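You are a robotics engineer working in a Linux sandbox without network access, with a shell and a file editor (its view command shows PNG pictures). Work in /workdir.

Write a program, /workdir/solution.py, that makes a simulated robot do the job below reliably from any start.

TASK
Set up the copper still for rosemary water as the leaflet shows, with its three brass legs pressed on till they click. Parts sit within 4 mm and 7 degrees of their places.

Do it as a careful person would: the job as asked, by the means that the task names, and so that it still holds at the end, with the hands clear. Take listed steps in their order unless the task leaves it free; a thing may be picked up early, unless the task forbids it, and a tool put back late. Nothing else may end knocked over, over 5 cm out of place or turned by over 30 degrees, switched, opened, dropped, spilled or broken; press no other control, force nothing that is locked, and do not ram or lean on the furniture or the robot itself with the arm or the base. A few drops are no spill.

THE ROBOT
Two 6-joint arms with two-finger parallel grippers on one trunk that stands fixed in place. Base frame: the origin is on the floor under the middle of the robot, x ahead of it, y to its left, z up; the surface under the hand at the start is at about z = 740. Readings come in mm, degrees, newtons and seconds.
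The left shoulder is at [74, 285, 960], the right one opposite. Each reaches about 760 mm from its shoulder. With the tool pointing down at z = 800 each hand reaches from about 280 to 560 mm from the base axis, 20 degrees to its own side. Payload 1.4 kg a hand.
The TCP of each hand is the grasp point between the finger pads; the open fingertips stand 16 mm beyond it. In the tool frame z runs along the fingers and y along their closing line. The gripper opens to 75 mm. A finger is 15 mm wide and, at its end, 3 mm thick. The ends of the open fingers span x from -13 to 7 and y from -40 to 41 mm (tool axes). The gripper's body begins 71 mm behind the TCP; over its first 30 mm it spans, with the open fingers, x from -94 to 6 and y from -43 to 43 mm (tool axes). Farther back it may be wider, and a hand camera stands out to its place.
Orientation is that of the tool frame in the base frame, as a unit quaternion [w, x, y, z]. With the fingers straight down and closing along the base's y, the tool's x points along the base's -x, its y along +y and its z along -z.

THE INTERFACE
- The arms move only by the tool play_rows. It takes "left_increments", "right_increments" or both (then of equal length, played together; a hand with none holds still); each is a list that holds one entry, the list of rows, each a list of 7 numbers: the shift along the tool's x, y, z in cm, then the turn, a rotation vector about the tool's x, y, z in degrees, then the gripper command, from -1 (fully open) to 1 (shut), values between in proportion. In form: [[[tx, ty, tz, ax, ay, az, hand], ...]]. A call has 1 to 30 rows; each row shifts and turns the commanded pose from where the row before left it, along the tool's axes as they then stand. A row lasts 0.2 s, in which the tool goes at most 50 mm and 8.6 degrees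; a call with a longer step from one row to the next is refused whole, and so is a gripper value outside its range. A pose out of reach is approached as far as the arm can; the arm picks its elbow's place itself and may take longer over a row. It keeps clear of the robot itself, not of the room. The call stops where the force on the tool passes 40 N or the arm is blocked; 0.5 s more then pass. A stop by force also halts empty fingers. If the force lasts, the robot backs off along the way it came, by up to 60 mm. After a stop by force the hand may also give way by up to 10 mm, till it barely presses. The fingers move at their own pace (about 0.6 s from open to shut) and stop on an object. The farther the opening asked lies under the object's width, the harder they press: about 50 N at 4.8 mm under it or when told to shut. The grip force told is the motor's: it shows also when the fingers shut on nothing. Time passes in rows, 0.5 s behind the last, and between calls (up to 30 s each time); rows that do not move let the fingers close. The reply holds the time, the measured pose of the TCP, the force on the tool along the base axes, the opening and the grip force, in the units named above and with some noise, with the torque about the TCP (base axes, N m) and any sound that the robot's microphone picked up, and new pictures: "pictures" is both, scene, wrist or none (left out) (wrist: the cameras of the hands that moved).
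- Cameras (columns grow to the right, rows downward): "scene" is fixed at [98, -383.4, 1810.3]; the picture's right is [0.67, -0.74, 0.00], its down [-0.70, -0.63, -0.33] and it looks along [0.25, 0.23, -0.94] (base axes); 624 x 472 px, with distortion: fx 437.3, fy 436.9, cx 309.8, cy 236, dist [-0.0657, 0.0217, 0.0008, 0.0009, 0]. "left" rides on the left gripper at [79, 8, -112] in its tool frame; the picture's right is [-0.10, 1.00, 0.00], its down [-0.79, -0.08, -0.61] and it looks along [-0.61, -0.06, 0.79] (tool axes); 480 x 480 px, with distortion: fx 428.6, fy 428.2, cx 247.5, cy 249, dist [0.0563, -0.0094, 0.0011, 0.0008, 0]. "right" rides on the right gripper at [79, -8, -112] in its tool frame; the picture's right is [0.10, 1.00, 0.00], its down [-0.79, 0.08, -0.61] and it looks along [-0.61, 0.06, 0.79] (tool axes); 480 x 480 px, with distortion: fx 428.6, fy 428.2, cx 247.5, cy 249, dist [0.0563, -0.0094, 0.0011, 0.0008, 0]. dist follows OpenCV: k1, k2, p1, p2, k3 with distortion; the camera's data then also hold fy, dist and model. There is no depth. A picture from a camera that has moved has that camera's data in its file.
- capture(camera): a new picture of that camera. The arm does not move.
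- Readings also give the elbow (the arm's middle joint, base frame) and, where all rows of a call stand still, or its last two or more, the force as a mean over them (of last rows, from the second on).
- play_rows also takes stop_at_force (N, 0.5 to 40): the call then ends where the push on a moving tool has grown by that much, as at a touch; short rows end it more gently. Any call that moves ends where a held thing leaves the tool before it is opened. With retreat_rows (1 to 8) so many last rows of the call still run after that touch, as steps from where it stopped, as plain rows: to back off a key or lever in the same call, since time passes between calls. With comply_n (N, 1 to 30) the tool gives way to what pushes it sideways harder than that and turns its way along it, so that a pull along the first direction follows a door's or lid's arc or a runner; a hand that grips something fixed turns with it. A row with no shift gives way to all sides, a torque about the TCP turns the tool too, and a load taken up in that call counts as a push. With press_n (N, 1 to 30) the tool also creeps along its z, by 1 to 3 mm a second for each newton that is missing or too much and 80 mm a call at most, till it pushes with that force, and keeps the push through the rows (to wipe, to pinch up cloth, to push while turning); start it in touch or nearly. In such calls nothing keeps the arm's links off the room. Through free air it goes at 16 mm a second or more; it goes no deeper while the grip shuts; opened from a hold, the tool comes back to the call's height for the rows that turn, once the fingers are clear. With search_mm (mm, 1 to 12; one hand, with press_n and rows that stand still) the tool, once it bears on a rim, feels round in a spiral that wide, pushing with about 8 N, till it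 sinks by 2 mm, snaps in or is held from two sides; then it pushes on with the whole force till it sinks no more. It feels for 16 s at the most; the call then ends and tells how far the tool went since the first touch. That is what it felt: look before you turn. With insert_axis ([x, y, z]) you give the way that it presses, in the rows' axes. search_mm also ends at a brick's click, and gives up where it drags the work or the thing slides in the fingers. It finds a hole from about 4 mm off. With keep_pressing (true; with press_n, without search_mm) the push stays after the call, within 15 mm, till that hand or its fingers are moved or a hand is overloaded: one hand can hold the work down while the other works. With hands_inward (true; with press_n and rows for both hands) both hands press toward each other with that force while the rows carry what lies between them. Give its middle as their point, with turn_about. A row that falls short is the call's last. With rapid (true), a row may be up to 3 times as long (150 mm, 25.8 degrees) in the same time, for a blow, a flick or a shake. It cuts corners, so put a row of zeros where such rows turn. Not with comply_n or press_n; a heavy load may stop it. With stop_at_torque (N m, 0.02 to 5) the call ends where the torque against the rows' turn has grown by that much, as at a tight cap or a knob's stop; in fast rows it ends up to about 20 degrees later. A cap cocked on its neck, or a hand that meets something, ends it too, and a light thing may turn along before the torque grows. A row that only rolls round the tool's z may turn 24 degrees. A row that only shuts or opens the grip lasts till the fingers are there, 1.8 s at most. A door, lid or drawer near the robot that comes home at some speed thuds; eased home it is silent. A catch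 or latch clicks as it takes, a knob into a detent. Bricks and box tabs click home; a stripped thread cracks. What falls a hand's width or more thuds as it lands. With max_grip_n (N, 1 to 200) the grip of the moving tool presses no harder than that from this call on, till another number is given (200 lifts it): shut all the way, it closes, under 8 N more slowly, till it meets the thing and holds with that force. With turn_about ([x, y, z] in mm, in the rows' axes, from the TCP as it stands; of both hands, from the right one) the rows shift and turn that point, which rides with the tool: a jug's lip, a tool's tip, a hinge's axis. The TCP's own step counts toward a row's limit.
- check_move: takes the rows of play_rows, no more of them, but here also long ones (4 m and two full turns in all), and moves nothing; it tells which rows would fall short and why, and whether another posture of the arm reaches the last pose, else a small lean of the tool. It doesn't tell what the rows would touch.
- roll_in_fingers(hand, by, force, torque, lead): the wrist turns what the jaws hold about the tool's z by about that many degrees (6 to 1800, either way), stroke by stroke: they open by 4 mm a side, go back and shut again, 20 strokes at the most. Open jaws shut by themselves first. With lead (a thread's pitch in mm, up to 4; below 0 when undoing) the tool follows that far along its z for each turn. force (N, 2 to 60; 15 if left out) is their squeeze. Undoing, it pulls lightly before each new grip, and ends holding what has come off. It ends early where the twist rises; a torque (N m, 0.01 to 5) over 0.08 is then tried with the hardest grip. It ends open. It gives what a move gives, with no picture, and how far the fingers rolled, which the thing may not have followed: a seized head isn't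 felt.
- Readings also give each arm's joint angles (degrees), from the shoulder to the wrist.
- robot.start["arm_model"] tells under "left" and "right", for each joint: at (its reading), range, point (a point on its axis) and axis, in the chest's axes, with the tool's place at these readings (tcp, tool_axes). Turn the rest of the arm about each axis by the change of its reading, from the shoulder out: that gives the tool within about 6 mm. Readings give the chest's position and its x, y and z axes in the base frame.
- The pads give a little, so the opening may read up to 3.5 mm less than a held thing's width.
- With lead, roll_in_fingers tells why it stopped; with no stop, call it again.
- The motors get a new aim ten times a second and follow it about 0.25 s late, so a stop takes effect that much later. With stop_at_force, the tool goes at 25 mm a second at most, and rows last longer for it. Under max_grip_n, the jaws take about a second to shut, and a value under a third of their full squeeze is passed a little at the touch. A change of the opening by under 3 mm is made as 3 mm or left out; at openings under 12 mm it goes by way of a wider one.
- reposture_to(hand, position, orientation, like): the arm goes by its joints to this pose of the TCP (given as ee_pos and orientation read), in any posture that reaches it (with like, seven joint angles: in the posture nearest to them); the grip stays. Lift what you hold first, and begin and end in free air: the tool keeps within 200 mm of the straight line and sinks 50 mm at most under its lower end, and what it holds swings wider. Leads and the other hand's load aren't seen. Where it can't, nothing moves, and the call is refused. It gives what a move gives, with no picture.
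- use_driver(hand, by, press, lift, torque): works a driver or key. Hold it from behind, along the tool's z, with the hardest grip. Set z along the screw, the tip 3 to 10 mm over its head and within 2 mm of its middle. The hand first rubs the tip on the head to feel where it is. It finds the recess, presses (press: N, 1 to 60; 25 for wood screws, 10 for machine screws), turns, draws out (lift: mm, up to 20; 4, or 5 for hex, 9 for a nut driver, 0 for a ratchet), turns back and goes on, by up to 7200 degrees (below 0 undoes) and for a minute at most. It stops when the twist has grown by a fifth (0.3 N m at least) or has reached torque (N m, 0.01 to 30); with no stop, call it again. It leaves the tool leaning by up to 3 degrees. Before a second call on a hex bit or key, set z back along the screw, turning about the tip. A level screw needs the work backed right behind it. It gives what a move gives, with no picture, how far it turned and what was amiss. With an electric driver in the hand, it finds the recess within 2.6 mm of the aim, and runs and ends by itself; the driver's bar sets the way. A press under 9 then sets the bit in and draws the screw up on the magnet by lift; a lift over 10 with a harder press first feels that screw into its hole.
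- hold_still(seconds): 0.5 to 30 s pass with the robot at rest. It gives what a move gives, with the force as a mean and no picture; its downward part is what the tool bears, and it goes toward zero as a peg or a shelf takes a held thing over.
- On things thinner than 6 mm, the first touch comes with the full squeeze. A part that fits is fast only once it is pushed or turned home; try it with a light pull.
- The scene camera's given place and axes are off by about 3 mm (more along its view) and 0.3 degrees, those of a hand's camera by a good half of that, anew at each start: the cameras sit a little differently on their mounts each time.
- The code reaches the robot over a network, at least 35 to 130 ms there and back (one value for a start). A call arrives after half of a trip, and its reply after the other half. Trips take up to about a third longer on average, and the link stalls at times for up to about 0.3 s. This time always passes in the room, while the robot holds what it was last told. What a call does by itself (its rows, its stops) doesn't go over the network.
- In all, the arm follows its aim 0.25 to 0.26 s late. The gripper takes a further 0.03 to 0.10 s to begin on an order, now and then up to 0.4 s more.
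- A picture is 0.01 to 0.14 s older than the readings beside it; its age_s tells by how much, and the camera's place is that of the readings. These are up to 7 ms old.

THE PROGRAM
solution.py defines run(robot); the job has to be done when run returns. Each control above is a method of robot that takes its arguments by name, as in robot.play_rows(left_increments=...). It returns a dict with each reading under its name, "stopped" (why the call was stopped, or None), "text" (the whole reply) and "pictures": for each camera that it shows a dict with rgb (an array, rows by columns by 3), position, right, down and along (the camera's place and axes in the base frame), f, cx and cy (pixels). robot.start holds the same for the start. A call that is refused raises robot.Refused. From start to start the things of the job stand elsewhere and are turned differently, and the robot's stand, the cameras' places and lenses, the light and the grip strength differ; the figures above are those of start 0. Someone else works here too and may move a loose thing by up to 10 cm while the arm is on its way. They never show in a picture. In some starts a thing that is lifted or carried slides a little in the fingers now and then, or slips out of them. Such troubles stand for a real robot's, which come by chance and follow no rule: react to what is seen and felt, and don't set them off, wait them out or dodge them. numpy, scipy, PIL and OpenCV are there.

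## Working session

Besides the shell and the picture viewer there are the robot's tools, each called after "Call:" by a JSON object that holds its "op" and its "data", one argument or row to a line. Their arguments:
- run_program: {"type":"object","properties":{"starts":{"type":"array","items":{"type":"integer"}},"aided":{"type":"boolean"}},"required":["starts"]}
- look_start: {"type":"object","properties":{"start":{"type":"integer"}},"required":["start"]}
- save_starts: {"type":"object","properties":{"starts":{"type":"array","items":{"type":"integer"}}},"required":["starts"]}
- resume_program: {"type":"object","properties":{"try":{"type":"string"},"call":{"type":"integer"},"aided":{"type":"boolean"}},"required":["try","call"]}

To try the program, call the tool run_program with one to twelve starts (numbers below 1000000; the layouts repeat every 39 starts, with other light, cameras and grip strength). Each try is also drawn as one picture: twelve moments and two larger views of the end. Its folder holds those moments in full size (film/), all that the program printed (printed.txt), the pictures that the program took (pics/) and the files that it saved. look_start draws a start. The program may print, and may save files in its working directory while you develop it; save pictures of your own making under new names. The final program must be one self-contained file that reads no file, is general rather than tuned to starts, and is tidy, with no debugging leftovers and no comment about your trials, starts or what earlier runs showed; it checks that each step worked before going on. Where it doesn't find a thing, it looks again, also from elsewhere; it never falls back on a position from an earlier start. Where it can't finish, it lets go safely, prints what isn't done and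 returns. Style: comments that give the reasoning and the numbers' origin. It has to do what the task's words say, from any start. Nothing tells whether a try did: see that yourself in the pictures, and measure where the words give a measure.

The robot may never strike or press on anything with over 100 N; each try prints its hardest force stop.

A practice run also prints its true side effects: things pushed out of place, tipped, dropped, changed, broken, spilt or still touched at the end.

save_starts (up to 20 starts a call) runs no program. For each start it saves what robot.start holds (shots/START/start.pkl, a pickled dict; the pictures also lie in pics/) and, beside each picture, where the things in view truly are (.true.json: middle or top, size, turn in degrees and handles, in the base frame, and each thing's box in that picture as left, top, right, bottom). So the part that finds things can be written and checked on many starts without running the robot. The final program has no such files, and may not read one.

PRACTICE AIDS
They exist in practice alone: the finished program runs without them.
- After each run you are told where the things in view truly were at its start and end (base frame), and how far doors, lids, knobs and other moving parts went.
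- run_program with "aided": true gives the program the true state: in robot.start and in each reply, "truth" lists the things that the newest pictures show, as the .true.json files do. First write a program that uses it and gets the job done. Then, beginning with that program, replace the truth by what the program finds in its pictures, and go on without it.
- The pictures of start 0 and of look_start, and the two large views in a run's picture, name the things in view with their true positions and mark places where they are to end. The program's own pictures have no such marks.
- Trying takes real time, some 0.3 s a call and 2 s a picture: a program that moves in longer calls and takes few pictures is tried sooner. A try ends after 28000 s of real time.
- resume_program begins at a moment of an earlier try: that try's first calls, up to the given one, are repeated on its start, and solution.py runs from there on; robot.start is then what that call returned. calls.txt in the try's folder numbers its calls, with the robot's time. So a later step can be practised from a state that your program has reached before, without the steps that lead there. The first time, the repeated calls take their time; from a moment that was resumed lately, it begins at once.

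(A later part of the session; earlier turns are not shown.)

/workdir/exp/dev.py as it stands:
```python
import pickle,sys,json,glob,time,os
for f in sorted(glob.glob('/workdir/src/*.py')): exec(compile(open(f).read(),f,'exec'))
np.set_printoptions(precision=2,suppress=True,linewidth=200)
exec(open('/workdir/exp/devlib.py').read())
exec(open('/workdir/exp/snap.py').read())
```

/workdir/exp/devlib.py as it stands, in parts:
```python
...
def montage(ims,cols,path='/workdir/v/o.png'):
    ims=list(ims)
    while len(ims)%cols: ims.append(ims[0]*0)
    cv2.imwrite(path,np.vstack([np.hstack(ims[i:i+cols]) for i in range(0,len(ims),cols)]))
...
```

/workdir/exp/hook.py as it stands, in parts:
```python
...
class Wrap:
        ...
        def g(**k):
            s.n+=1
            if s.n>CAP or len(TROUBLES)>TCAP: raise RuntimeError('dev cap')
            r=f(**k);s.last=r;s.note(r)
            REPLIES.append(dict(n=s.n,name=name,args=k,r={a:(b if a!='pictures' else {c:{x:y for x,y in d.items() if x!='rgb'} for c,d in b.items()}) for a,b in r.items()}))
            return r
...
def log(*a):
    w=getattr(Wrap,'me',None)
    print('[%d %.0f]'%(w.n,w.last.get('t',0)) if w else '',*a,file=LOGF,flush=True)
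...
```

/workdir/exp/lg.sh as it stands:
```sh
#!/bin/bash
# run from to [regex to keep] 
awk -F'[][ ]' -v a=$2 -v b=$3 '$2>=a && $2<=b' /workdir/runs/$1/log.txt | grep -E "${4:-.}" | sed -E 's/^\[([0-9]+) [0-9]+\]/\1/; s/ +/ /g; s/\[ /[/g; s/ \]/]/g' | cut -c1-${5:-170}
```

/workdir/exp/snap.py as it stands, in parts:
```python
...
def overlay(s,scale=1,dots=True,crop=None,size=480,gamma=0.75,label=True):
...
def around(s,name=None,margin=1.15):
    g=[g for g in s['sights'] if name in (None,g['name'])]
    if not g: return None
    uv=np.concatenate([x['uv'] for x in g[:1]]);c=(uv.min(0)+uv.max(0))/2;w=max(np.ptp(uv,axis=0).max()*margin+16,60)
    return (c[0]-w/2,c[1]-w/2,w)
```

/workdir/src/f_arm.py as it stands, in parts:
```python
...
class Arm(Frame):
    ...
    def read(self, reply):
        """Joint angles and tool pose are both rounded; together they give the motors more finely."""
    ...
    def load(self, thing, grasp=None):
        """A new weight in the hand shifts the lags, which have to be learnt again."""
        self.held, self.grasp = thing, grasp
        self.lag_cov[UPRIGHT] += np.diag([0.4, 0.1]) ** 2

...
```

```bash
cd /workdir; cat > /tmp/t.py <<'E'
import pickle,re
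for run,a,b in(('018_start15',636,656),('018_start22',666,690)):
    L=pickle.load(open('/workdir/runs/%s/log.pkl'%run,'rb'))
    for r in L['replies']:
        t=[l for l in r['r']['text'].split('\n') if not re.match(r'^(t:|left_|right_|chest|left joints|right joints|stops so)',l)]
        if t and not r['r'].get('pictures'): print(run,r['n'],t[:3])
        extra=set(r['r'])-set(L['replies'][0]['r'])-{'truth'}
        if extra: print(run,r['n'],{k:r['r'][k] for k in extra})
    print([ (k,v) for k,v in L['replies'][a+8]['r'].items() if k not in('text','truth','pictures')][-8:])
E
python /tmp/t.py | cut -c1-260; sed -n '/^ *64[0-9]/p' runs/018_start15/calls.txt | cut -c1-200 | head -5
```

```text
018_start15 3 {"right joints allow a turn about the tool's z of": [120.0, -120.0]}
018_start15 5 {"left joints allow a turn about the tool's z of": [100.0, -140.0]}
018_start15 6 {"left joints allow a turn about the tool's z of": [110.0, -130.0]}
018_start15 8 {'right_mean force': [1.45, -1.02, 1.55], "left joints allow a turn about the tool's z of": [110.0, -130.0], 'left_mean force': [-2.43, 2.6, -0.47]}
018_start15 9 {"left joints allow a turn about the tool's z of": [50.0, -180.0]}
018_start15 11 {'right_mean force': [0.99, -0.64, 1.35], "left joints allow a turn about the tool's z of": [50.0, -180.0], 'left_mean force': [-3.83, 3.98, -1.28]}
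018_start15 12 {"left joints allow a turn about the tool's z of": [40.0, -200.0]}
018_start15 13 {"left joints allow a turn about the tool's z of": [20.0, -220.0]}
018_start15 15 {'right_mean force': [0.79, -0.94, 1.08], "left joints allow a turn about the tool's z of": [20.0, -220.0], 'left_mean force': [2.6, -1.06, 0.41]}
018_start15 16 {"left joints allow a turn about the tool's z of": [200.0, -30.0]}
018_start15 17 {"left joints allow a turn about the tool's z of": [230.0, -10.0]}
018_start15 19 {'right_mean force': [0.98, -0.93, 1.23], "left joints allow a turn about the tool's z of": [230.0, -10.0], 'left_mean force': [-1.86, 2.94, -0.58]}
018_start15 20 {"left joints allow a turn about the tool's z of": [170.0, -70.0]}
018_start15 22 {'right_mean force': [0.9, -0.59, 1.06], "left joints allow a turn about the tool's z of": [170.0, -70.0], 'left_mean force': [1.91, -1.91, 0.63]}
018_start15 23 {"left joints allow a turn about the tool's z of": [160.0, -80.0]}
018_start15 25 {'right_mean force': [0.83, -0.63, 0.9], "left joints allow a turn about the tool's z of": [160.0, -80.0], 'left_mean force': [-1.91, 2.79, -0.46]}
018_start15 26 {"left joints allow a turn about the tool's z of": [110.0, -130.0]}
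018_start15 28 {'right_mean force': [0.82, -0.34, 0.79], "left joints allow a turn about the tool's z of": [110.0, -130.0], 'left_mean force': [2.01, -1.71, -0.18]}
018_start15 29 {"left joints allow a turn about the tool's z of": [130.0, -120.0]}
018_start15 31 {"right joints allow a turn about the tool's z of": [160.0, -70.0]}
018_start15 32 {"right joints allow a turn about the tool's z of": [160.0, -70.0]}
018_start15 34 {"right joints allow a turn about the tool's z of": [160.0, -70.0], 'right_mean force': [-3.71, -2.94, -0.91], 'left_mean force': [-0.15, 0.0, -2.02]}
018_start15 35 {"right joints allow a turn about the tool's z of": [30.0, -210.0]}
018_start15 37 {"right joints allow a turn about the tool's z of": [30.0, -210.0], 'right_mean force': [1.39, 1.91, 0.99], 'left_mean force': [-0.28, -0.03, -1.23]}
018_start15 38 {"right joints allow a turn about the tool's z of": [30.0, -210.0]}
018_start15 40 {"right joints allow a turn about the tool's z of": [30.0, -210.0], 'right_mean force': [-1.27, -3.08, -0.97], 'left_mean force': [-0.14, -0.22, -1.2]}
018_start15 41 {"right joints allow a turn about the tool's z of": [80.0, -160.0]}
018_start15 43 {"right joints allow a turn about the tool's z of": [80.0, -160.0], 'right_mean force': [2.89, 1.81, 0.58], 'left_mean force': [0.23, -0.03, -1.2]}
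018_start15 44 {"right joints allow a turn about the tool's z of": [210.0, -20.0]}
018_start15 46 {"right joints allow a turn about the tool's z of": [210.0, -20.0], 'right_mean force': [0.84, 0.85, 0.18], 'left_mean force': [0.31, 0.06, -1.14]}
018_start15 47 {"right joints allow a turn about the tool's z of": [140.0, -100.0]}
018_start15 49 {"right joints allow a turn about the tool's z of": [140.0, -100.0], 'right_mean force': [2.12, 0.34, 0.11], 'left_mean force': [0.38, -0.11, -1.11]}
018_start15 50 {"right joints allow a turn about the tool's z of": [110.0, -130.0]}
018_start15 52 {"right joints allow a turn about the tool's z of": [110.0, -130.0], 'right_mean force': [-2.01, 0.88, -0.29], 'left_mean force': [0.15, -0.1, -0.51]}
018_start15 53 {"right joints allow a turn about the tool's z of": [120.0, -120.0]}
018_start15 55 {"right joints allow a turn about the tool's z of": [120.0, -120.0], 'right_mean force': [2.25, -0.92, 0.17], 'left_mean force': [0.03, -0.18, -0.45]}
018_start15 56 {"right joints allow a turn about the tool's z of": [120.0, -130.0]}
018_start15 58 {"left joints allow a turn about the tool's z of": [120.0, -130.0]}
018_start15 60 {'right_mean force': [1.02, -0.14, 0.35], "left joints allow a turn about the tool's z of": [120.0, -130.0], 'left_mean force': [-0.21, 0.56, 0.87]}
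018_start15 61 {"left joints allow a turn about the tool's z of": [120.0, -120.0]}
018_start15 63 {'right_mean force': [0.44, -0.01, 0.38], "left joints allow a turn about the tool's z of": [120.0, -120.0], 'left_mean force': [0.28, 0.44, -1.26]}
018_start15 64 {"left joints allow a turn about the tool's z of": [130.0, -120.0]}
018_start15 66 {"left joints allow a turn about the tool's z of": [120.0, -130.0]}
018_start15 68 {'right_mean force': [0.71, -0.11, -0.11], "left joints allow a turn about the tool's z of": [120.0, -130.0], 'left_mean force': [-0.42, 1.05, 0.57]}
018_start15 69 {"left joints allow a turn about the tool's z of": [120.0, -120.0]}
018_start15 71 {'right_mean force': [0.71, -0.1, 0.07], "left joints allow a turn about the tool's z of": [120.0, -120.0], 'left_mean force': [-1.1, -0.96, 0.2]}
018_start15 72 {"left joints allow a turn about the tool's z of": [120.0, -120.0]}
018_start15 74 {'right_mean force': [0.61, 0.35, 0.38], "left joints allow a turn about the tool's z of": [120.0, -120.0], 'left_mean force': [3.97, -0.35, 0.3]}
018_start15 75 {"left joints allow a turn about the tool's z of": [130.0, -110.0]}
018_start15 77 {'right_mean force': [0.54, 0.12, 0.69], "left joints allow a turn about the tool's z of": [130.0, -110.0], 'left_mean force': [3.0, 1.47, -0.02]}
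018_start15 78 {"left joints allow a turn about the tool's z of": [120.0, -120.0]}
018_start15 80 {'right_mean force': [0.54, -0.07, 0.3], "left joints allow a turn about the tool's z of": [120.0, -120.0], 'left_mean force': [2.79, -0.05, 0.04]}
018_start15 81 {"left joints allow a turn about the tool's z of": [120.0, -120.0]}
018_start15 83 {'right_mean force': [0.57, -0.01, 0.19], "left joints allow a turn about the tool's z of": [120.0, -120.0], 'left_mean force': [-3.61, -1.89, -0.85]}
018_start15 84 {"left joints allow a turn about the tool's z of": [120.0, -120.0]}
018_start15 86 {'right_mean force': [0.68, -0.07, 0.03], "left joints allow a turn about the tool's z of": [120.0, -120.0], 'left_mean force': [1.8, -2.33, -0.1]}
018_start15 87 {"left joints allow a turn about the tool's z of": [110.0, -130.0]}
018_start15 89 {'right_mean force': [0.59, 0.38, -0.05], "left joints allow a turn about the tool's z of": [110.0, -130.0], 'left_mean force': [2.34, 0.29, -0.1]}
018_start15 90 {"left joints allow a turn about the tool's z of": [130.0, -120.0]}
018_start15 92 {'right_mean force': [0.22, -0.39, 0.1], "left joints allow a turn about the tool's z of": [130.0, -120.0], 'left_mean force': [2.09, -0.57, 0.26]}
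018_start15 93 {"left joints allow a turn about the tool's z of": [120.0, -120.0]}
018_start15 95 {'right_mean force': [0.55, -0.33, 0.1], "left joints allow a turn about the tool's z of": [120.0, -120.0], 'left_mean force': [-1.9, -0.65, -0.29]}
018_start15 96 {"left joints allow a turn about the tool's z of": [120.0, -120.0]}
018_start15 98 {'right_mean force': [0.36, -0.07, -0.08], "left joints allow a turn about the tool's z of": [120.0, -120.0], 'left_mean force': [4.24, -0.03, 0.66]}
018_start15 99 {"left joints allow a turn about the tool's z of": [130.0, -120.0]}
018_start15 101 {"right joints allow a turn about the tool's z of": [120.0, -130.0]}
018_start15 103 {"right joints allow a turn about the tool's z of": [120.0, -130.0], 'right_mean force': [-0.13, -0.59, 1.33], 'left_mean force': [1.46, -0.01, 1.75]}
018_start15 104 {"right joints allow a turn about the tool's z of": [110.0, -120.0]}
018_start15 106 {"right joints allow a turn about the tool's z of": [110.0, -120.0], 'right_mean force': [-4.88, 0.18, -0.84], 'left_mean force': [1.71, -0.01, 1.64]}
018_start15 107 {"right joints allow a turn about the tool's z of": [110.0, -120.0]}
018_start15 109 {"right joints allow a turn about the tool's z of": [110.0, -120.0], 'right_mean force': [-5.06, 2.43, -1.1], 'left_mean force': [1.26, 0.2, 1.15]}
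018_start15 110 {"right joints allow a turn about the tool's z of": [120.0, -120.0]}
018_start15 112 {"right joints allow a turn about the tool's z of": [110.0, -120.0], 'right_mean force': [1.77, -0.69, -0.28], 'left_mean force': [1.14, 0.42, 0.9]}
018_start15 113 {"right joints allow a turn about the tool's z of": [120.0, -120.0]}
018_start15 115 {"right joints allow a turn about the tool's z of": [120.0, -120.0], 'right_mean force': [2.05, -1.15, 0.1], 'left_mean force': [1.2, 0.04, 1.3]}
018_start15 116 {"right joints allow a turn about the tool's z of": [120.0, -130.0]}
018_start15 118 {"right joints allow a turn about the tool's z of": [120.0, -130.0], 'right_mean force': [1.39, 0.11, -0.67], 'left_mean force': [1.0, 0.2, 0.91]}
018_start15 119 {"right joints allow a turn about the tool's z of": [120.0, -120.0]}
018_start15 121 {"right joints allow a turn about the tool's z of": [120.0, -120.0], 'right_mean force': [2.67, 1.0, 0.6], 'left_mean force': [0.98, 0.28, 0.87]}
018_start15 122 {"right joints allow a turn about the tool's z of": [50.0, -190.0]}
018_start15 124 {"right joints allow a turn about the tool's z of": [50.0, -190.0], 'right_mean force': [4.58, -0.42, 0.61], 'left_mean force': [0.84, 0.1, 0.56]}
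018_start15 125 {"right joints allow a turn about the tool's z of": [10.0, -230.0]}
018_start15 127 {"right joints allow a turn about the tool's z of": [10.0, -230.0], 'right_mean force': [2.43, -0.95, -0.08], 'left_mean force': [0.8, -0.15, 0.5]}
018_start15 128 {"right joints allow a turn about the tool's z of": [120.0, -120.0]}
018_start15 130 {"right joints allow a turn about the tool's z of": [120.0, -120.0], 'right_mean force': [-2.04, 0.25, -0.72], 'left_mean force': [0.4, 0.0, 0.34]}
018_start15 131 {"right joints allow a turn about the tool's z of": [30.0, -210.0]}
018_start15 133 {"right joints allow a turn about the tool's z of": [30.0, -210.0], 'right_mean force': [4.34, -0.89, 0.12], 'left_mean force': [0.45, 0.05, 0.45]}
018_start15 134 {"right joints allow a turn about the tool's z of": [50.0, -190.0]}
018_start15 136 {"right joints allow a turn about the tool's z of": [50.0, -190.0], 'right_mean force': [3.23, -0.17, 0.68], 'left_mean force': [0.71, 0.0, 0.19]}
018_start15 137 {"right joints allow a turn about the tool's z of": [190.0, -50.0]}
018_start15 139 {"right joints allow a turn about the tool's z of": [190.0, -50.0], 'right_mean force': [-1.19, -0.49, 0.09], 'left_mean force': [0.44, 0.07, 0.32]}
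018_start15 140 {"right joints allow a turn about the tool's z of": [30.0, -10.0]}
018_start15 142 {"right joints allow a turn about the tool's z of": [30.0, -10.0], 'right_mean force': [-5.19, -1.86, -0.51], 'left_mean force': [0.46, 0.16, 0.28]}
018_start15 143 {"right joints allow a turn about the tool's z of": [200.0, -40.0]}
018_start15 145 {"right joints allow a turn about the tool's z of": [200.0, -40.0], 'right_mean force': [2.97, 0.72, -0.02], 'left_mean force': [0.63, 0.0, 0.48]}
018_start15 146 {"right joints allow a turn about the tool's z of": [190.0, -60.0]}
018_start15 148 {"right joints allow a turn about the tool's z of": [190.0, -60.0], 'right_mean force': [2.39, 1.15, 0.32], 'left_mean force': [0.43, 0.06, 0.47]}
018_start15 149 {"right joints allow a turn about the tool's z of": [230.0, -10.0]}
018_start15 151 {"right joints allow a turn about the tool's z of": [230.0, -10.0], 'right_mean force': [-2.94, -2.09, -0.87], 'left_mean force': [0.35, 0.06, 0.14]}
018_start15 152 {"right joints allow a turn about the tool's z of": [130.0, -120.0]}
018_start15 153 {"right joints allow a turn about the tool's z of": [120.0, -130.0]}
018_start15 155 {"left joints allow a turn about the tool's z of": [160.0, -80.0]}
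018_start15 157 {'right_mean force': [1.44, 0.26, 1.32], "left joints allow a turn about the tool's z of": [160.0, -80.0], 'left_mean force': [-3.98, 2.14, -0.79]}
018_start15 158 {"left joints allow a turn about the tool's z of": [200.0, -40.0]}
018_start15 160 {'right_mean force': [1.23, 0.14, 1.15], "left joints allow a turn about the tool's z of": [200.0, -40.0], 'left_mean force': [1.87, -0.73, -0.49]}
018_start15 161 {"left joints allow a turn about the tool's z of": [40.0, -200.0]}
018_start15 162 {"left joints allow a turn about the tool's z of": [20.0, -220.0]}
018_start15 164 {'right_mean force': [1.18, 0.19, 0.35], "left joints allow a turn about the tool's z of": [20.0, -220.0], 'left_mean force': [1.93, -0.36, 0.38]}
018_start15 165 {"left joints allow a turn about the tool's z of": [10.0, -230.0]}
018_start15 167 {'right_mean force': [0.98, -0.22, 0.79], "left joints allow a turn about the tool's z of": [10.0, -230.0], 'left_mean force': [-0.65, -0.5, 0.8]}
018_start15 168 {"left joints allow a turn about the tool's z of": [10.0, -60.0]}
018_start15 170 {'right_mean force': [0.75, -0.18, 0.76], "left joints allow a turn about the tool's z of": [10.0, -60.0], 'left_mean force': [-3.31, -1.12, -0.8]}
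018_start15 171 {"left joints allow a turn about the tool's z of": [10.0, -30.0]}
018_start15 173 {'right_mean force': [0.93, 0.01, 0.12], "left joints allow a turn about the tool's z of": [10.0, -30.0], 'left_mean force': [-5.41, 0.91, -1.06]}
018_start15 174 {"left joints allow a turn about the tool's z of": [120.0, -110.0]}
018_start15 176 {'right_mean force': [1.11, -0.1, 0.44], "left joints allow a turn about the tool's z of": [120.0, -110.0], 'left_mean force': [4.31, -1.51, 0.11]}
018_start15 177 {'right_mean force': [0.5, 0.08, 0.21], "left joints allow a turn about the tool's z of": [120.0, -110.0], 'left_mean force': [4.78, -0.87, 0.01]}
018_start15 178 {"left joints allow a turn about the tool's z of": [130.0, -110.0]}
018_start15 180 {'right_mean force': [1.08, 0.04, 0.24], "left joints allow a turn about the tool's z of": [130.0, -110.0], 'left_mean force': [-3.25, 0.69, 0.31]}
018_start15 181 {"left joints allow a turn about the tool's z of": [130.0, -110.0]}
018_start15 182 {"left joints allow a turn about the tool's z of": [130.0, -110.0]}
018_start15 183 {'right_mean force': [0.82, 0.17, 0.45], "left joints allow a turn about the tool's z of": [130.0, -110.0], 'left_mean force': [-5.17, 0.98, 0.32]}
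018_start15 184 {"left joints allow a turn about the tool's z of": [130.0, -110.0]}
018_start15 185 {"left joints allow a turn about the tool's z of": [130.0, -110.0]}
018_start15 186 {'right_mean force': [0.79, 0.11, 0.54], "left joints allow a turn about the tool's z of": [130.0, -110.0], 'left_mean force': [-3.74, 0.05, 0.24]}
018_start15 187 {"left joints allow a turn about the tool's z of": [130.0, -110.0]}
< truncated lines 127-1164 >
...t the tool's z of": [130.0, -110.0], 'left_mean force': [-0.12, -0.41, 1.8]}
018_start22 652 {'right_mean force': [-0.34, -0.21, 0.37], "left joints allow a turn about the tool's z of": [130.0, -110.0], 'left_mean force': [-0.64, -0.54, 1.55]}
018_start22 653 {"left joints allow a turn about the tool's z of": [130.0, -110.0]}
018_start22 655 {'right_mean force': [-1.01, -0.61, 0.46], "left joints allow a turn about the tool's z of": [130.0, -110.0], 'left_mean force': [0.49, -1.49, 0.21]}
018_start22 656 {"right joints allow a turn about the tool's z of": [120.0, -120.0]}
018_start22 657 {"right joints allow a turn about the tool's z of": [120.0, -120.0]}
018_start22 658 {"right joints allow a turn about the tool's z of": [120.0, -120.0], 'right_mean force': [-0.11, 0.05, 0.82], 'left_mean force': [0.79, -0.93, 0.31]}
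018_start22 659 {'right_mean force': [-0.16, 0.23, 0.77], "left joints allow a turn about the tool's z of": [130.0, -110.0], 'left_mean force': [0.44, -0.88, 0.05]}
018_start22 660 {"right joints allow a turn about the tool's z of": [120.0, -120.0]}
018_start22 661 {"right joints allow a turn about the tool's z of": [120.0, -120.0]}
018_start22 662 {"right joints allow a turn about the tool's z of": [120.0, -120.0]}
018_start22 663 {"right joints allow a turn about the tool's z of": [120.0, -120.0]}
018_start22 664 {"right joints allow a turn about the tool's z of": [120.0, -120.0]}
018_start22 665 {"right joints allow a turn about the tool's z of": [120.0, -120.0], 'right_mean force': [-0.37, -0.16, 0.96], 'left_mean force': [0.72, -1.09, 0.2]}
018_start22 666 {'right_mean force': [0.04, -0.04, 0.86], "left joints allow a turn about the tool's z of": [130.0, -110.0], 'left_mean force': [0.53, -1.23, -0.13]}
018_start22 667 {"right joints allow a turn about the tool's z of": [120.0, -120.0]}
018_start22 668 {"right joints allow a turn about the tool's z of": [120.0, -120.0]}
018_start22 669 {"right joints allow a turn about the tool's z of": [120.0, -120.0]}
018_start22 670 {"right joints allow a turn about the tool's z of": [120.0, -120.0], 'right_mean force': [0.57, 0.03, 5.2], 'left_mean force': [0.34, -1.07, -0.29]}
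018_start22 671 {'right_mean force': [0.48, -0.01, 5.58], "left joints allow a turn about the tool's z of": [130.0, -110.0], 'left_mean force': [-0.04, -0.8, -0.09]}
018_start22 672 {"right joints allow a turn about the tool's z of": [120.0, -120.0]}
018_start22 673 {"right joints allow a turn about the tool's z of": [120.0, -100.0]}
018_start22 674 {"right joints allow a turn about the tool's z of": [120.0, -80.0]}
018_start22 675 ['heard: snap']
018_start22 675 {'heard': 'snap', "right joints allow a turn about the tool's z of": [120.0, -70.0]}
018_start22 676 {"right joints allow a turn about the tool's z of": [120.0, -50.0]}
018_start22 677 {"right joints allow a turn about the tool's z of": [120.0, -50.0]}
018_start22 678 {"right joints allow a turn about the tool's z of": [120.0, -40.0]}
018_start22 679 {"right joints allow a turn about the tool's z of": [120.0, -30.0]}
018_start22 680 {"right joints allow a turn about the tool's z of": [120.0, -30.0]}
018_start22 681 {"right joints allow a turn about the tool's z of": [120.0, -30.0]}
018_start22 682 {"right joints allow a turn about the tool's z of": [120.0, -30.0]}
018_start22 683 {"right joints allow a turn about the tool's z of": [120.0, -120.0]}
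018_start22 684 {"right joints allow a turn about the tool's z of": [120.0, -120.0]}
018_start22 685 {"right joints allow a turn about the tool's z of": [120.0, -120.0], 'right_mean force': [0.84, 1.85, -10.41], 'left_mean force': [0.31, -0.4, -0.13]}
018_start22 686 {'right_mean force': [1.05, 1.82, -10.39], "left joints allow a turn about the tool's z of": [130.0, -110.0], 'left_mean force': [0.14, -0.31, 0.14]}
018_start22 687 {"right joints allow a turn about the tool's z of": [120.0, -120.0]}
018_start22 688 {"right joints allow a turn about the tool's z of": [110.0, -130.0]}
018_start22 689 {"right joints allow a turn about the tool's z of": [110.0, -130.0]}
018_start22 690 {"right joints allow a turn about the tool's z of": [110.0, -130.0], 'right_mean force': [1.05, 1.33, -4.31], 'left_mean force': [0.33, -0.45, -0.05]}
018_start22 691 {"right joints allow a turn about the tool's z of": [110.0, -130.0]}
018_start22 692 {"right joints allow a turn about the tool's z of": [110.0, -130.0]}
018_start22 693 {"right joints allow a turn about the tool's z of": [110.0, -130.0]}
018_start22 694 {"right joints allow a turn about the tool's z of": [110.0, -130.0]}
018_start22 695 {"right joints allow a turn about the tool's z of": [110.0, -130.0]}
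018_start22 696 {"right joints allow a turn about the tool's z of": [110.0, -130.0], 'right_mean force': [-0.8, -0.76, -2.5], 'left_mean force': [0.21, -0.45, -0.23]}
018_start22 697 {'right_mean force': [-0.67, -0.77, -2.17], "left joints allow a turn about the tool's z of": [130.0, -110.0], 'left_mean force': [0.25, -0.24, 0.09]}
018_start22 698 {"right joints allow a turn about the tool's z of": [110.0, -130.0]}
018_start22 699 {"right joints allow a turn about the tool's z of": [110.0, -130.0], 'right_mean force': [1.78, 1.55, -10.57], 'left_mean force': [0.23, -0.28, 0.22]}
018_start22 700 {"right joints allow a turn about the tool's z of": [130.0, -120.0]}
018_start22 702 {"left joints allow a turn about the tool's z of": [110.0, -120.0]}
018_start22 703 {"left joints allow a turn about the tool's z of": [140.0, -100.0]}
018_start22 705 {'right_mean force': [1.23, 0.03, -11.51], "left joints allow a turn about the tool's z of": [140.0, -100.0], 'left_mean force': [-1.46, 2.88, -0.3]}
018_start22 706 {"right joints allow a turn about the tool's z of": [120.0, -120.0]}
018_start22 708 {"left joints allow a turn about the tool's z of": [200.0, -30.0]}
018_start22 710 {'right_mean force': [0.28, -0.29, -11.73], "left joints allow a turn about the tool's z of": [200.0, -30.0], 'left_mean force': [0.53, 0.72, 0.36]}
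018_start22 711 {"right joints allow a turn about the tool's z of": [120.0, -120.0]}
018_start22 713 {"left joints allow a turn about the tool's z of": [170.0, -70.0]}
018_start22 715 {'right_mean force': [0.55, -0.25, -11.59], "left joints allow a turn about the tool's z of": [170.0, -70.0], 'left_mean force': [1.92, -4.68, 0.82]}
018_start22 716 {"right joints allow a turn about the tool's z of": [120.0, -120.0]}
018_start22 718 {"right joints allow a turn about the tool's z of": [120.0, -120.0]}
018_start22 720 {"right joints allow a turn about the tool's z of": [120.0, -120.0]}
018_start22 722 ['heard: thud, thud']
018_start22 722 {'heard': 'thud, thud', "right joints allow a turn about the tool's z of": [120.0, -20.0]}
018_start22 723 ['heard: thud, thud, thud']
018_start22 723 {'heard': 'thud, thud, thud', "right joints allow a turn about the tool's z of": [120.0, 0.0]}
018_start22 725 {"right joints allow a turn about the tool's z of": [120.0, 0.0]}
018_start22 726 {"right joints allow a turn about the tool's z of": [120.0, 0.0], 'right_mean force': [1.32, -0.09, -2.99], 'left_mean force': [2.04, -3.26, 0.37]}
018_start22 727 {'right_mean force': [0.77, -0.14, -2.91], "left joints allow a turn about the tool's z of": [0.0, -70.0], 'left_mean force': [1.99, -3.22, 0.61]}
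018_start22 728 {"left joints allow a turn about the tool's z of": [160.0, -80.0]}
018_start22 729 {"left joints allow a turn about the tool's z of": [130.0, -110.0]}
018_start22 730 {"left joints allow a turn about the tool's z of": [130.0, -110.0]}
018_start22 732 {'right_mean force': [0.7, 0.18, -4.06], "left joints allow a turn about the tool's z of": [130.0, -110.0], 'left_mean force': [0.41, -0.19, 3.88]}
018_start22 733 {'right_mean force': [0.7, 0.05, -4.18], "left joints allow a turn about the tool's z of": [130.0, -110.0], 'left_mean force': [0.38, -0.28, 3.55]}
018_start22 734 {"left joints allow a turn about the tool's z of": [130.0, -110.0]}
018_start22 736 {'right_mean force': [0.7, 0.19, -4.44], "left joints allow a turn about the tool's z of": [130.0, -110.0], 'left_mean force': [-1.3, 0.86, 4.31]}
018_start22 737 {"right joints allow a turn about the tool's z of": [120.0, -120.0]}
018_start22 738 {"right joints allow a turn about the tool's z of": [120.0, -120.0]}
018_start22 739 {"right joints allow a turn about the tool's z of": [120.0, -120.0]}
018_start22 740 {"right joints allow a turn about the tool's z of": [120.0, -120.0]}
018_start22 741 {"right joints allow a turn about the tool's z of": [120.0, -120.0]}
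018_start22 742 {"right joints allow a turn about the tool's z of": [120.0, -120.0]}
018_start22 743 {"right joints allow a turn about the tool's z of": [120.0, -120.0]}
018_start22 744 {"right joints allow a turn about the tool's z of": [120.0, -120.0]}
018_start22 745 {"right joints allow a turn about the tool's z of": [120.0, -120.0]}
018_start22 746 {"right joints allow a turn about the tool's z of": [120.0, -120.0]}
018_start22 747 {"right joints allow a turn about the tool's z of": [120.0, -120.0]}
018_start22 748 {"right joints allow a turn about the tool's z of": [120.0, -120.0]}
018_start22 749 {"right joints allow a turn about the tool's z of": [120.0, -120.0]}
018_start22 750 {"right joints allow a turn about the tool's z of": [120.0, -120.0]}
018_start22 751 {"right joints allow a turn about the tool's z of": [120.0, -120.0]}
018_start22 752 {"right joints allow a turn about the tool's z of": [120.0, -120.0]}
018_start22 753 {"right joints allow a turn about the tool's z of": [120.0, -120.0], 'right_mean force': [2.58, -1.76, -1.99], 'left_mean force': [-0.24, -1.11, 3.6]}
018_start22 754 {'right_mean force': [3.32, -1.39, -2.4], "left joints allow a turn about the tool's z of": [130.0, -110.0], 'left_mean force': [0.17, -1.13, 3.92]}
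018_start22 755 {"right joints allow a turn about the tool's z of": [120.0, -120.0], 'right_mean force': [3.37, -1.54, -2.14], 'left_mean force': [0.11, -1.08, 3.8]}
018_start22 756 {"right joints allow a turn about the tool's z of": [120.0, -130.0]}
018_start22 758 {"left joints allow a turn about the tool's z of": [130.0, -100.0]}
018_start22 759 {"left joints allow a turn about the tool's z of": [140.0, -100.0]}
018_start22 761 {'right_mean force': [1.39, 0.33, -4.99], "left joints allow a turn about the tool's z of": [140.0, -100.0], 'left_mean force': [0.04, -0.16, 1.34]}
018_start22 762 {"right joints allow a turn about the tool's z of": [120.0, -120.0]}
018_start22 764 {"left joints allow a turn about the tool's z of": [200.0, -30.0]}
018_start22 766 {'right_mean force': [-0.9, 0.2, -6.13], "left joints allow a turn about the tool's z of": [200.0, -30.0], 'left_mean force': [-1.18, 4.92, -0.83]}
018_start22 767 {"left joints allow a turn about the tool's z of": [170.0, -70.0]}
018_start22 769 {'right_mean force': [-0.66, -0.04, -6.39], "left joints allow a turn about the tool's z of": [170.0, -70.0], 'left_mean force': [1.61, -3.95, -0.07]}
018_start22 770 ['heard: thud']
018_start22 770 {'heard': 'thud', "left joints allow a turn about the tool's z of": [170.0, -70.0]}
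018_start22 771 {"left joints allow a turn about the tool's z of": [120.0, -130.0]}
018_start22 773 ['stopped in row 17 (right hand): the held thing left the tool; the commanded pose is now the measured one']
018_start22 773 {'stopped in row 17 (right hand)': 'the held thing left the tool; the commanded pose is now the measured one', "right joints allow a turn about the tool's z of": [120.0, -120.0]}
018_start22 775 {"right joints allow a turn about the tool's z of": [120.0, -120.0], 'right_mean force': [-0.18, 0.03, -0.05], 'left_mean force': [-0.02, -0.15, 0.14]}
018_start22 776 {"right joints allow a turn about the tool's z of": [120.0, -120.0], 'right_mean force': [0.07, -0.19, -0.14], 'left_mean force': [-0.16, -0.23, 0.16]}
018_start22 777 {"right joints allow a turn about the tool's z of": [120.0, -120.0]}
018_start22 779 {"right joints allow a turn about the tool's z of": [120.0, -120.0], 'right_mean force': [1.85, 0.17, 0.29], 'left_mean force': [0.39, 0.03, -0.38]}
018_start22 780 {"right joints allow a turn about the tool's z of": [200.0, -40.0]}
018_start22 782 {"right joints allow a turn about the tool's z of": [200.0, -40.0], 'right_mean force': [-1.28, 1.32, -0.04], 'left_mean force': [0.18, -0.14, -0.25]}
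018_start22 783 {"right joints allow a turn about the tool's z of": [220.0, -20.0]}
018_start22 784 {"right joints allow a turn about the tool's z of": [220.0, -20.0]}
018_start22 786 {"right joints allow a turn about the tool's z of": [220.0, -20.0], 'right_mean force': [-2.43, -1.33, -0.4], 'left_mean force': [0.26, 0.09, -0.41]}
018_start22 787 {"right joints allow a turn about the tool's z of": [240.0, -10.0]}
018_start22 789 {"right joints allow a turn about the tool's z of": [240.0, -10.0], 'right_mean force': [2.4, -1.11, 0.36], 'left_mean force': [0.33, -0.05, 0.15]}
018_start22 790 {"right joints allow a turn about the tool's z of": [210.0, -30.0]}
018_start22 791 {"right joints allow a turn about the tool's z of": [200.0, -40.0]}
018_start22 793 {"right joints allow a turn about the tool's z of": [200.0, -40.0], 'right_mean force': [0.09, -0.27, 1.36], 'left_mean force': [0.28, 0.1, -0.21]}
018_start22 794 {"right joints allow a turn about the tool's z of": [120.0, -120.0]}
018_start22 796 {"right joints allow a turn about the tool's z of": [120.0, -120.0], 'right_mean force': [2.08, -1.04, 0.31], 'left_mean force': [-0.01, 0.01, 0.21]}
018_start22 797 {"right joints allow a turn about the tool's z of": [30.0, -210.0]}
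018_start22 799 {"right joints allow a turn about the tool's z of": [30.0, -210.0], 'right_mean force': [-2.54, -4.12, 2.53], 'left_mean force': [0.07, 0.27, -0.05]}
018_start22 800 {"right joints allow a turn about the tool's z of": [30.0, -210.0]}
018_start22 802 {"right joints allow a turn about the tool's z of": [30.0, -210.0], 'right_mean force': [-0.21, 0.45, -1.62], 'left_mean force': [-0.25, -0.18, -0.03]}
018_start22 803 {"right joints allow a turn about the tool's z of": [110.0, -130.0]}
018_start22 805 {"right joints allow a turn about the tool's z of": [110.0, -130.0], 'right_mean force': [1.38, 1.03, 0.67], 'left_mean force': [0.25, 0.0, -0.11]}
018_start22 806 {"right joints allow a turn about the tool's z of": [200.0, -50.0]}
018_start22 807 {"right joints allow a turn about the tool's z of": [200.0, -50.0]}
018_start22 809 {"right joints allow a turn about the tool's z of": [200.0, -50.0], 'right_mean force': [-0.06, -0.18, 1.45], 'left_mean force': [0.15, -0.26, -0.34]}
[('right_gripper_width', 12.5), ('right_finger_force', 58.9), ('right_joint angles', [17.7, 11.9, 0.0, 120.9, 25.8, 91.4, 0.1]), ('right_elbow', [130.9, -277.1, 1218.1]), ("right joints allow a turn about the tool's z of", [120.0, -70.0]), ('chest position', [
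640 1245.0 s play_rows
641 1245.7 s play_rows
642 1246.5 s play_rows
643 1247.9 s play_rows
644 1249.0 s play_rows
```

```bash
cd /workdir; cat > /tmp/t.py <<'E'
import pickle,re
for run,a,b in(('018_start15',636,656),('018_start22',666,686)):
    L=pickle.load(open('/workdir/runs/%s/log.pkl'%run,'rb'))
    print(run,[(r['n'],r['r']['heard']) for r in L['replies'] if 'heard' in r['r']][:6])
    for r in L['replies']:
        if a<=r['n']<=b:
            T=[(t['name'][:12],t['centre'],t['yaw'],t.get('tilt')) for t in r['r'].get('truth') or [] if t['name'] in('still plinth',) or t['name']=='brass leg' and t['centre'][2]>805]
            if T: print(r['n'],T)
E
python /tmp/t.py | cut -c1-200; exp/lg.sh 018_start15 486 510 'see|TROU' 120 | head -40
```

```text
018_start15 [(646, 'snap'), (687, 'thud, thud, thud, thud'), (688, 'thud, thud, thud, thud')]
636 [('still plinth', [493.0, -40.0, 764.0], -90.0, 0), ('brass leg', [492.0, -152.0, 835.0], -81.0, 0)]
637 [('still plinth', [493.0, -40.0, 764.0], -90.0, 0), ('brass leg', [492.0, -152.0, 835.0], -81.0, 0)]
638 [('still plinth', [493.0, -40.0, 764.0], -90.0, 0), ('brass leg', [494.0, -151.0, 846.0], -81.0, 1)]
639 [('still plinth', [493.0, -40.0, 764.0], -90.0, 0), ('brass leg', [492.0, -152.0, 822.0], -81.0, 1)]
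640 [('still plinth', [493.0, -40.0, 764.0], -90.0, 0), ('brass leg', [493.0, -152.0, 820.0], -81.0, 1)]
641 [('still plinth', [493.0, -40.0, 764.0], -90.0, 0), ('brass leg', [493.0, -152.0, 820.0], -81.0, 1)]
642 [('still plinth', [493.0, -40.0, 764.0], -90.0, 0), ('brass leg', [493.0, -152.0, 820.0], -81.0, 1)]
643 [('still plinth', [493.0, -40.0, 764.0], -90.0, 0), ('brass leg', [493.0, -152.0, 820.0], -81.0, 1)]
644 [('still plinth', [493.0, -40.0, 764.0], -90.0, 0), ('brass leg', [493.0, -152.0, 820.0], -81.0, 1)]
645 [('still plinth', [493.0, -40.0, 764.0], -90.0, 0), ('brass leg', [493.0, -152.0, 819.0], -81.0, 1)]
646 [('still plinth', [493.0, -40.0, 764.0], -90.0, 0), ('brass leg', [493.0, -152.0, 819.0], -81.0, 0)]
647 [('still plinth', [493.0, -40.0, 764.0], -90.0, 0), ('brass leg', [493.0, -152.0, 819.0], -81.0, 0)]
648 [('still plinth', [493.0, -40.0, 764.0], -90.0, 0), ('brass leg', [493.0, -152.0, 819.0], -82.0, 0)]
649 [('still plinth', [493.0, -40.0, 764.0], -90.0, 0), ('brass leg', [493.0, -152.0, 819.0], -82.0, 0)]
650 [('still plinth', [493.0, -40.0, 764.0], -90.0, 0), ('brass leg', [493.0, -152.0, 819.0], -82.0, 0)]
651 [('still plinth', [493.0, -40.0, 764.0], -90.0, 0), ('brass leg', [493.0, -152.0, 819.0], -84.0, 0)]
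652 [('still plinth', [493.0, -40.0, 764.0], -90.0, 0), ('brass leg', [493.0, -152.0, 819.0], -85.0, 0)]
653 [('still plinth', [493.0, -40.0, 764.0], -90.0, 0), ('brass leg', [493.0, -152.0, 819.0], -85.0, 0)]
654 [('still plinth', [486.0, -52.0, 778.0], -91.0, 6), ('brass leg', [485.0, -158.0, 844.0], -86.0, 6)]
655 [('still plinth', [486.0, -52.0, 778.0], -91.0, 6), ('brass leg', [485.0, -158.0, 845.0], -86.0, 6)]
656 [('still plinth', [484.0, -57.0, 782.0], -92.0, 8), ('brass leg', [483.0, -162.0, 850.0], -87.0, 7)]
018_start22 [(675, 'snap'), (722, 'thud, thud'), (723, 'thud, thud, thud'), (770, 'thud')]
666 [('still plinth', [393.0, -90.0, 764.0], -90.0, 0)]
667 [('still plinth', [393.0, -90.0, 764.0], -90.0, 0)]
668 [('still plinth', [393.0, -90.0, 764.0], -90.0, 0)]
669 [('still plinth', [393.0, -90.0, 764.0], -90.0, 0)]
670 [('still plinth', [393.0, -90.0, 764.0], -90.0, 0)]
671 [('still plinth', [393.0, -90.0, 764.0], -90.0, 0)]
672 [('still plinth', [393.0, -90.0, 764.0], -90.0, 0)]
673 [('still plinth', [393.0, -90.0, 764.0], -90.0, 0)]
674 [('still plinth', [393.0, -90.0, 764.0], -90.0, 0)]
675 [('still plinth', [393.0, -90.0, 764.0], -90.0, 0)]
676 [('still plinth', [393.0, -90.0, 764.0], -90.0, 0)]
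677 [('still plinth', [393.0, -90.0, 764.0], -90.0, 0)]
678 [('still plinth', [393.0, -90.0, 764.0], -90.0, 0)]
679 [('still plinth', [393.0, -90.0, 764.0], -90.0, 0)]
680 [('still plinth', [393.0, -90.0, 764.0], -90.0, 0)]
681 [('still plinth', [393.0, -90.0, 764.0], -90.0, 0)]
682 [('still plinth', [393.0, -90.0, 764.0], -90.0, 0)]
683 [('still plinth', [393.0, -90.0, 764.0], -90.0, 0)]
684 [('still plinth', [387.0, -96.0, 771.0], -92.0, 3)]
685 [('still plinth', [387.0, -96.0, 771.0], -92.0, 3)]
686 [('still plinth', [387.0, -96.0, 771.0], -92.0, 3)]
488 see l plinth q 0.62 e 0.68 n 250 chi 1 [-0.3 0.3 0.2 0. 0. 0.1]
488 see l column q 0.79 e 0.79 n 331 chi 2 [-0.2 0.3 0.3 0.1 0. -0.1]
488 see l herb basket q 0.35 e 0.59 n 41 chi 0 [-0.3 -0.2 -0.1 -0.3 0.2 -0.]
488 see l herb basket q 0.34 e 0.62 n 41 chi 0 [-2.2 0.3 1.6 -0.6 -0.7 -0.]
489 see r column q 0.75 e 0.75 n 325 chi 1 [0. -0.1 -0.1 -0. 0. -0.1]
489 see r herb basket q 0.11 e 0.47 n 30 chi 1 [0. 0. -0.4 0.2 0.2 -0.]
489 see r herb basket q 0.12 e 0.52 n 28 chi 0 [-0.4 -0.7 -1.2 -1.9 0.9 -0.]
489 seen [-0.65 -0.48 0.98] [0.81 0.98 1.06]
492 see l plinth q 0.66 e 0.70 n 281 chi 0 [-0.1 -0.2 0. -0. -0. 0.]
492 see l column q 0.75 e 0.76 n 328 chi 1 [0.1 -0.1 0. 0.1 -0. -0.1]
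492 see l herb basket q 0.27 e 0.55 n 77 chi 2 [0.2 -0.1 1.3 1.2 1.5 -0.]
492 see l herb basket q 0.28 e 0.58 n 79 chi 1 [-3.9 0.8 3.6 0.9 2. 0.]
497 see l plinth q 0.61 e 0.67 n 221 chi 0 [0.2 -0.1 0. -0. -0. -0.]
497 see l herb basket q 0.30 e 0.61 n 70 chi 3 [0.5 0.1 1.3 1.4 1.3 -0.]
497 see l herb basket q 0.31 e 0.63 n 70 chi 0 [-0.7 0.4 2.2 1.2 1.1 0.]
500 see l plinth q 0.68 e 0.73 n 87 chi 0 [-0.4 -0.1 -0.4 -0. 0.1 0.]
500 see l herb basket q 0.16 e 0.47 n 54 chi 3 [-0.2 -0.3 1.4 2. 0.6 -0.]
500 see l herb basket q 0.16 e 0.50 n 62 chi 1 [1.5 -5.4 2.8 -5.6 -2.1 -0.]
503 see l plinth q 0.80 e 0.83 n 76 chi 0 [0.2 0.4 0.2 0. -0.1 0.]
503 see l herb basket q 0.24 e 0.55 n 54 chi 4 [0.3 0.2 2.3 0.1 0.3 -0.]
503 see l herb basket q 0.26 e 0.60 n 56 chi 1 [2.2 1.3 2.4 1.3 -1.6 -0.]
503 TROUBLE the herb basket is not where it was
506 see l plinth q 0.73 e 0.83 n 70 chi 2 [-0.2 -0.4 -0.4 -0.1 0. -0.]
506 see l herb basket q 0.28 e 0.64 n 53 chi 5 [-0.1 0.6 2.4 0.8 0.2 -0.]
506 see l herb basket q 0.28 e 0.66 n 60 chi 1 [1.4 2. 2.9 2.8 -2.3 -0.]
509 see l plinth q 0.58 e 0.67 n 224 chi 1 [-0.2 -0.5 -0.3 -0.1 0. -0.]
509 see l herb basket q 0.35 e 0.66 n 70 chi 3 [0.6 0.3 1.4 1.5 1.3 -0.]
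509 see l herb basket q 0.36 e 0.66 n 69 chi 0 [-0.5 1.1 2.3 1.8 0.8 -0.]
```

```bash
cd /workdir; cat exp/snap.py | head -40; grep -n "def " exp/devlib.py
```

```text
def load(run):
    run=run if run.startswith('/') else '/workdir/runs/'+run
    L=pickle.load(open(run+'/log.pkl','rb'))
    fs=sorted([f[:-4] for f in glob.glob(run+'/pics/*.png') if 'scene' not in f and '/000_' not in f],key=lambda f:int(f.split('/')[-1].split('_')[0]))
    fs=fs[len(fs)-len(L['snaps']):] if len(fs)>len(L['snaps']) else fs
    for s,f in zip(L['snaps'],fs):
        assert f.endswith(s['side']),(f,s['side'])
        s['file']=f;s['run']=run
    return L
def picture(s):
    f=s['file'];d=json.load(open(f+'.json'));d['rgb']=cv2.imread(f+'.png')[:,:,::-1]
    return Picture(d,s['mount'],round(s['width']))
def raw(s): return cv2.imread(s['file']+'.png')
def overlay(s,scale=1,dots=True,crop=None,size=480,gamma=0.75,label=True):
    im=raw(s);im=(255*(im/255)**gamma).astype(np.uint8)
    x0,y0,w=crop if crop else (0,0,480);k=size/w
    M=np.array([[k,0,(0.5-x0)*k-0.5],[0,k,(0.5-y0)*k-0.5]]);im=cv2.warpAffine(im,M,(size,size),flags=cv2.INTER_CUBIC)
    if dots:
        for g in s['sights']:
            for u,f in zip(g['uv'],g['found']):
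                cv2.circle(im,tuple(int(v) for v in (M@[*u,1])*16),int(16*0.7),(0,255,0) if f>0.3 else (255,0,255),-1,cv2.LINE_AA,4)
    im=np.ascontiguousarray(im[::-1,::-1])
    if label: cv2.putText(im,f"{s['n']}{s['side'][0]} "+' '.join('%s%.0f'%(g['name'][:4],100*g['q']) for g in s['sights'])[:int(size/9)],(3,13),0,0.42,(255,255,255),1,cv2.LINE_AA)
    return im
def around(s,name=None,margin=1.15):
    g=[g for g in s['sights'] if name in (None,g['name'])]
    if not g: return None
    uv=np.concatenate([x['uv'] for x in g[:1]]);c=(uv.min(0)+uv.max(0))/2;w=max(np.ptp(uv,axis=0).max()*margin+16,60)
    return (c[0]-w/2,c[1]-w/2,w)
3:def reading(r,h): return pose(Rotation.from_quat(r[h+'_orientation'],scalar_first=True).as_matrix(),r[h+'_ee_pos'])
4:def draw(pic,sights,scale=2,gain=1.0):
12:def montage(ims,cols,path='/workdir/v/o.png'):
21:    def __init__(s,start): s.start=start;s.next=start
22:    def reposture_to(s,**k): return s.next
23:    def capture(s,**k): return s.next
```

```bash
cd /workdir; cat > exp/show.py <<'E'
exec(open('/workdir/exp/dev.py').read())
"show.py RUN n,n,n [kind|-] [size] : crops with and without dots"
L=load(sys.argv[1]);ns=[int(x) for x in sys.argv[2].split(',')];name=sys.argv[3] if len(sys.argv)>3 and sys.argv[3]!='-' else None
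size=int(sys.argv[4]) if len(sys.argv)>4 else 300
S=[s for s in L['snaps'] if s['n'] in ns]
def crop(s):
    n=[g['name'] for g in s['sights'] if name and g['name'].startswith(name)]
    return around(s,n[0],1.7) if n else None
ims=[overlay(s,dots=False,crop=crop(s),size=size) for s in S]+[overlay(s,crop=crop(s),size=size) for s in S]
montage(ims,len(S))
E
OMP_NUM_THREADS=1 python exp/show.py 018_start15 492,500,503,509 herb
```

```text
(no output)
```

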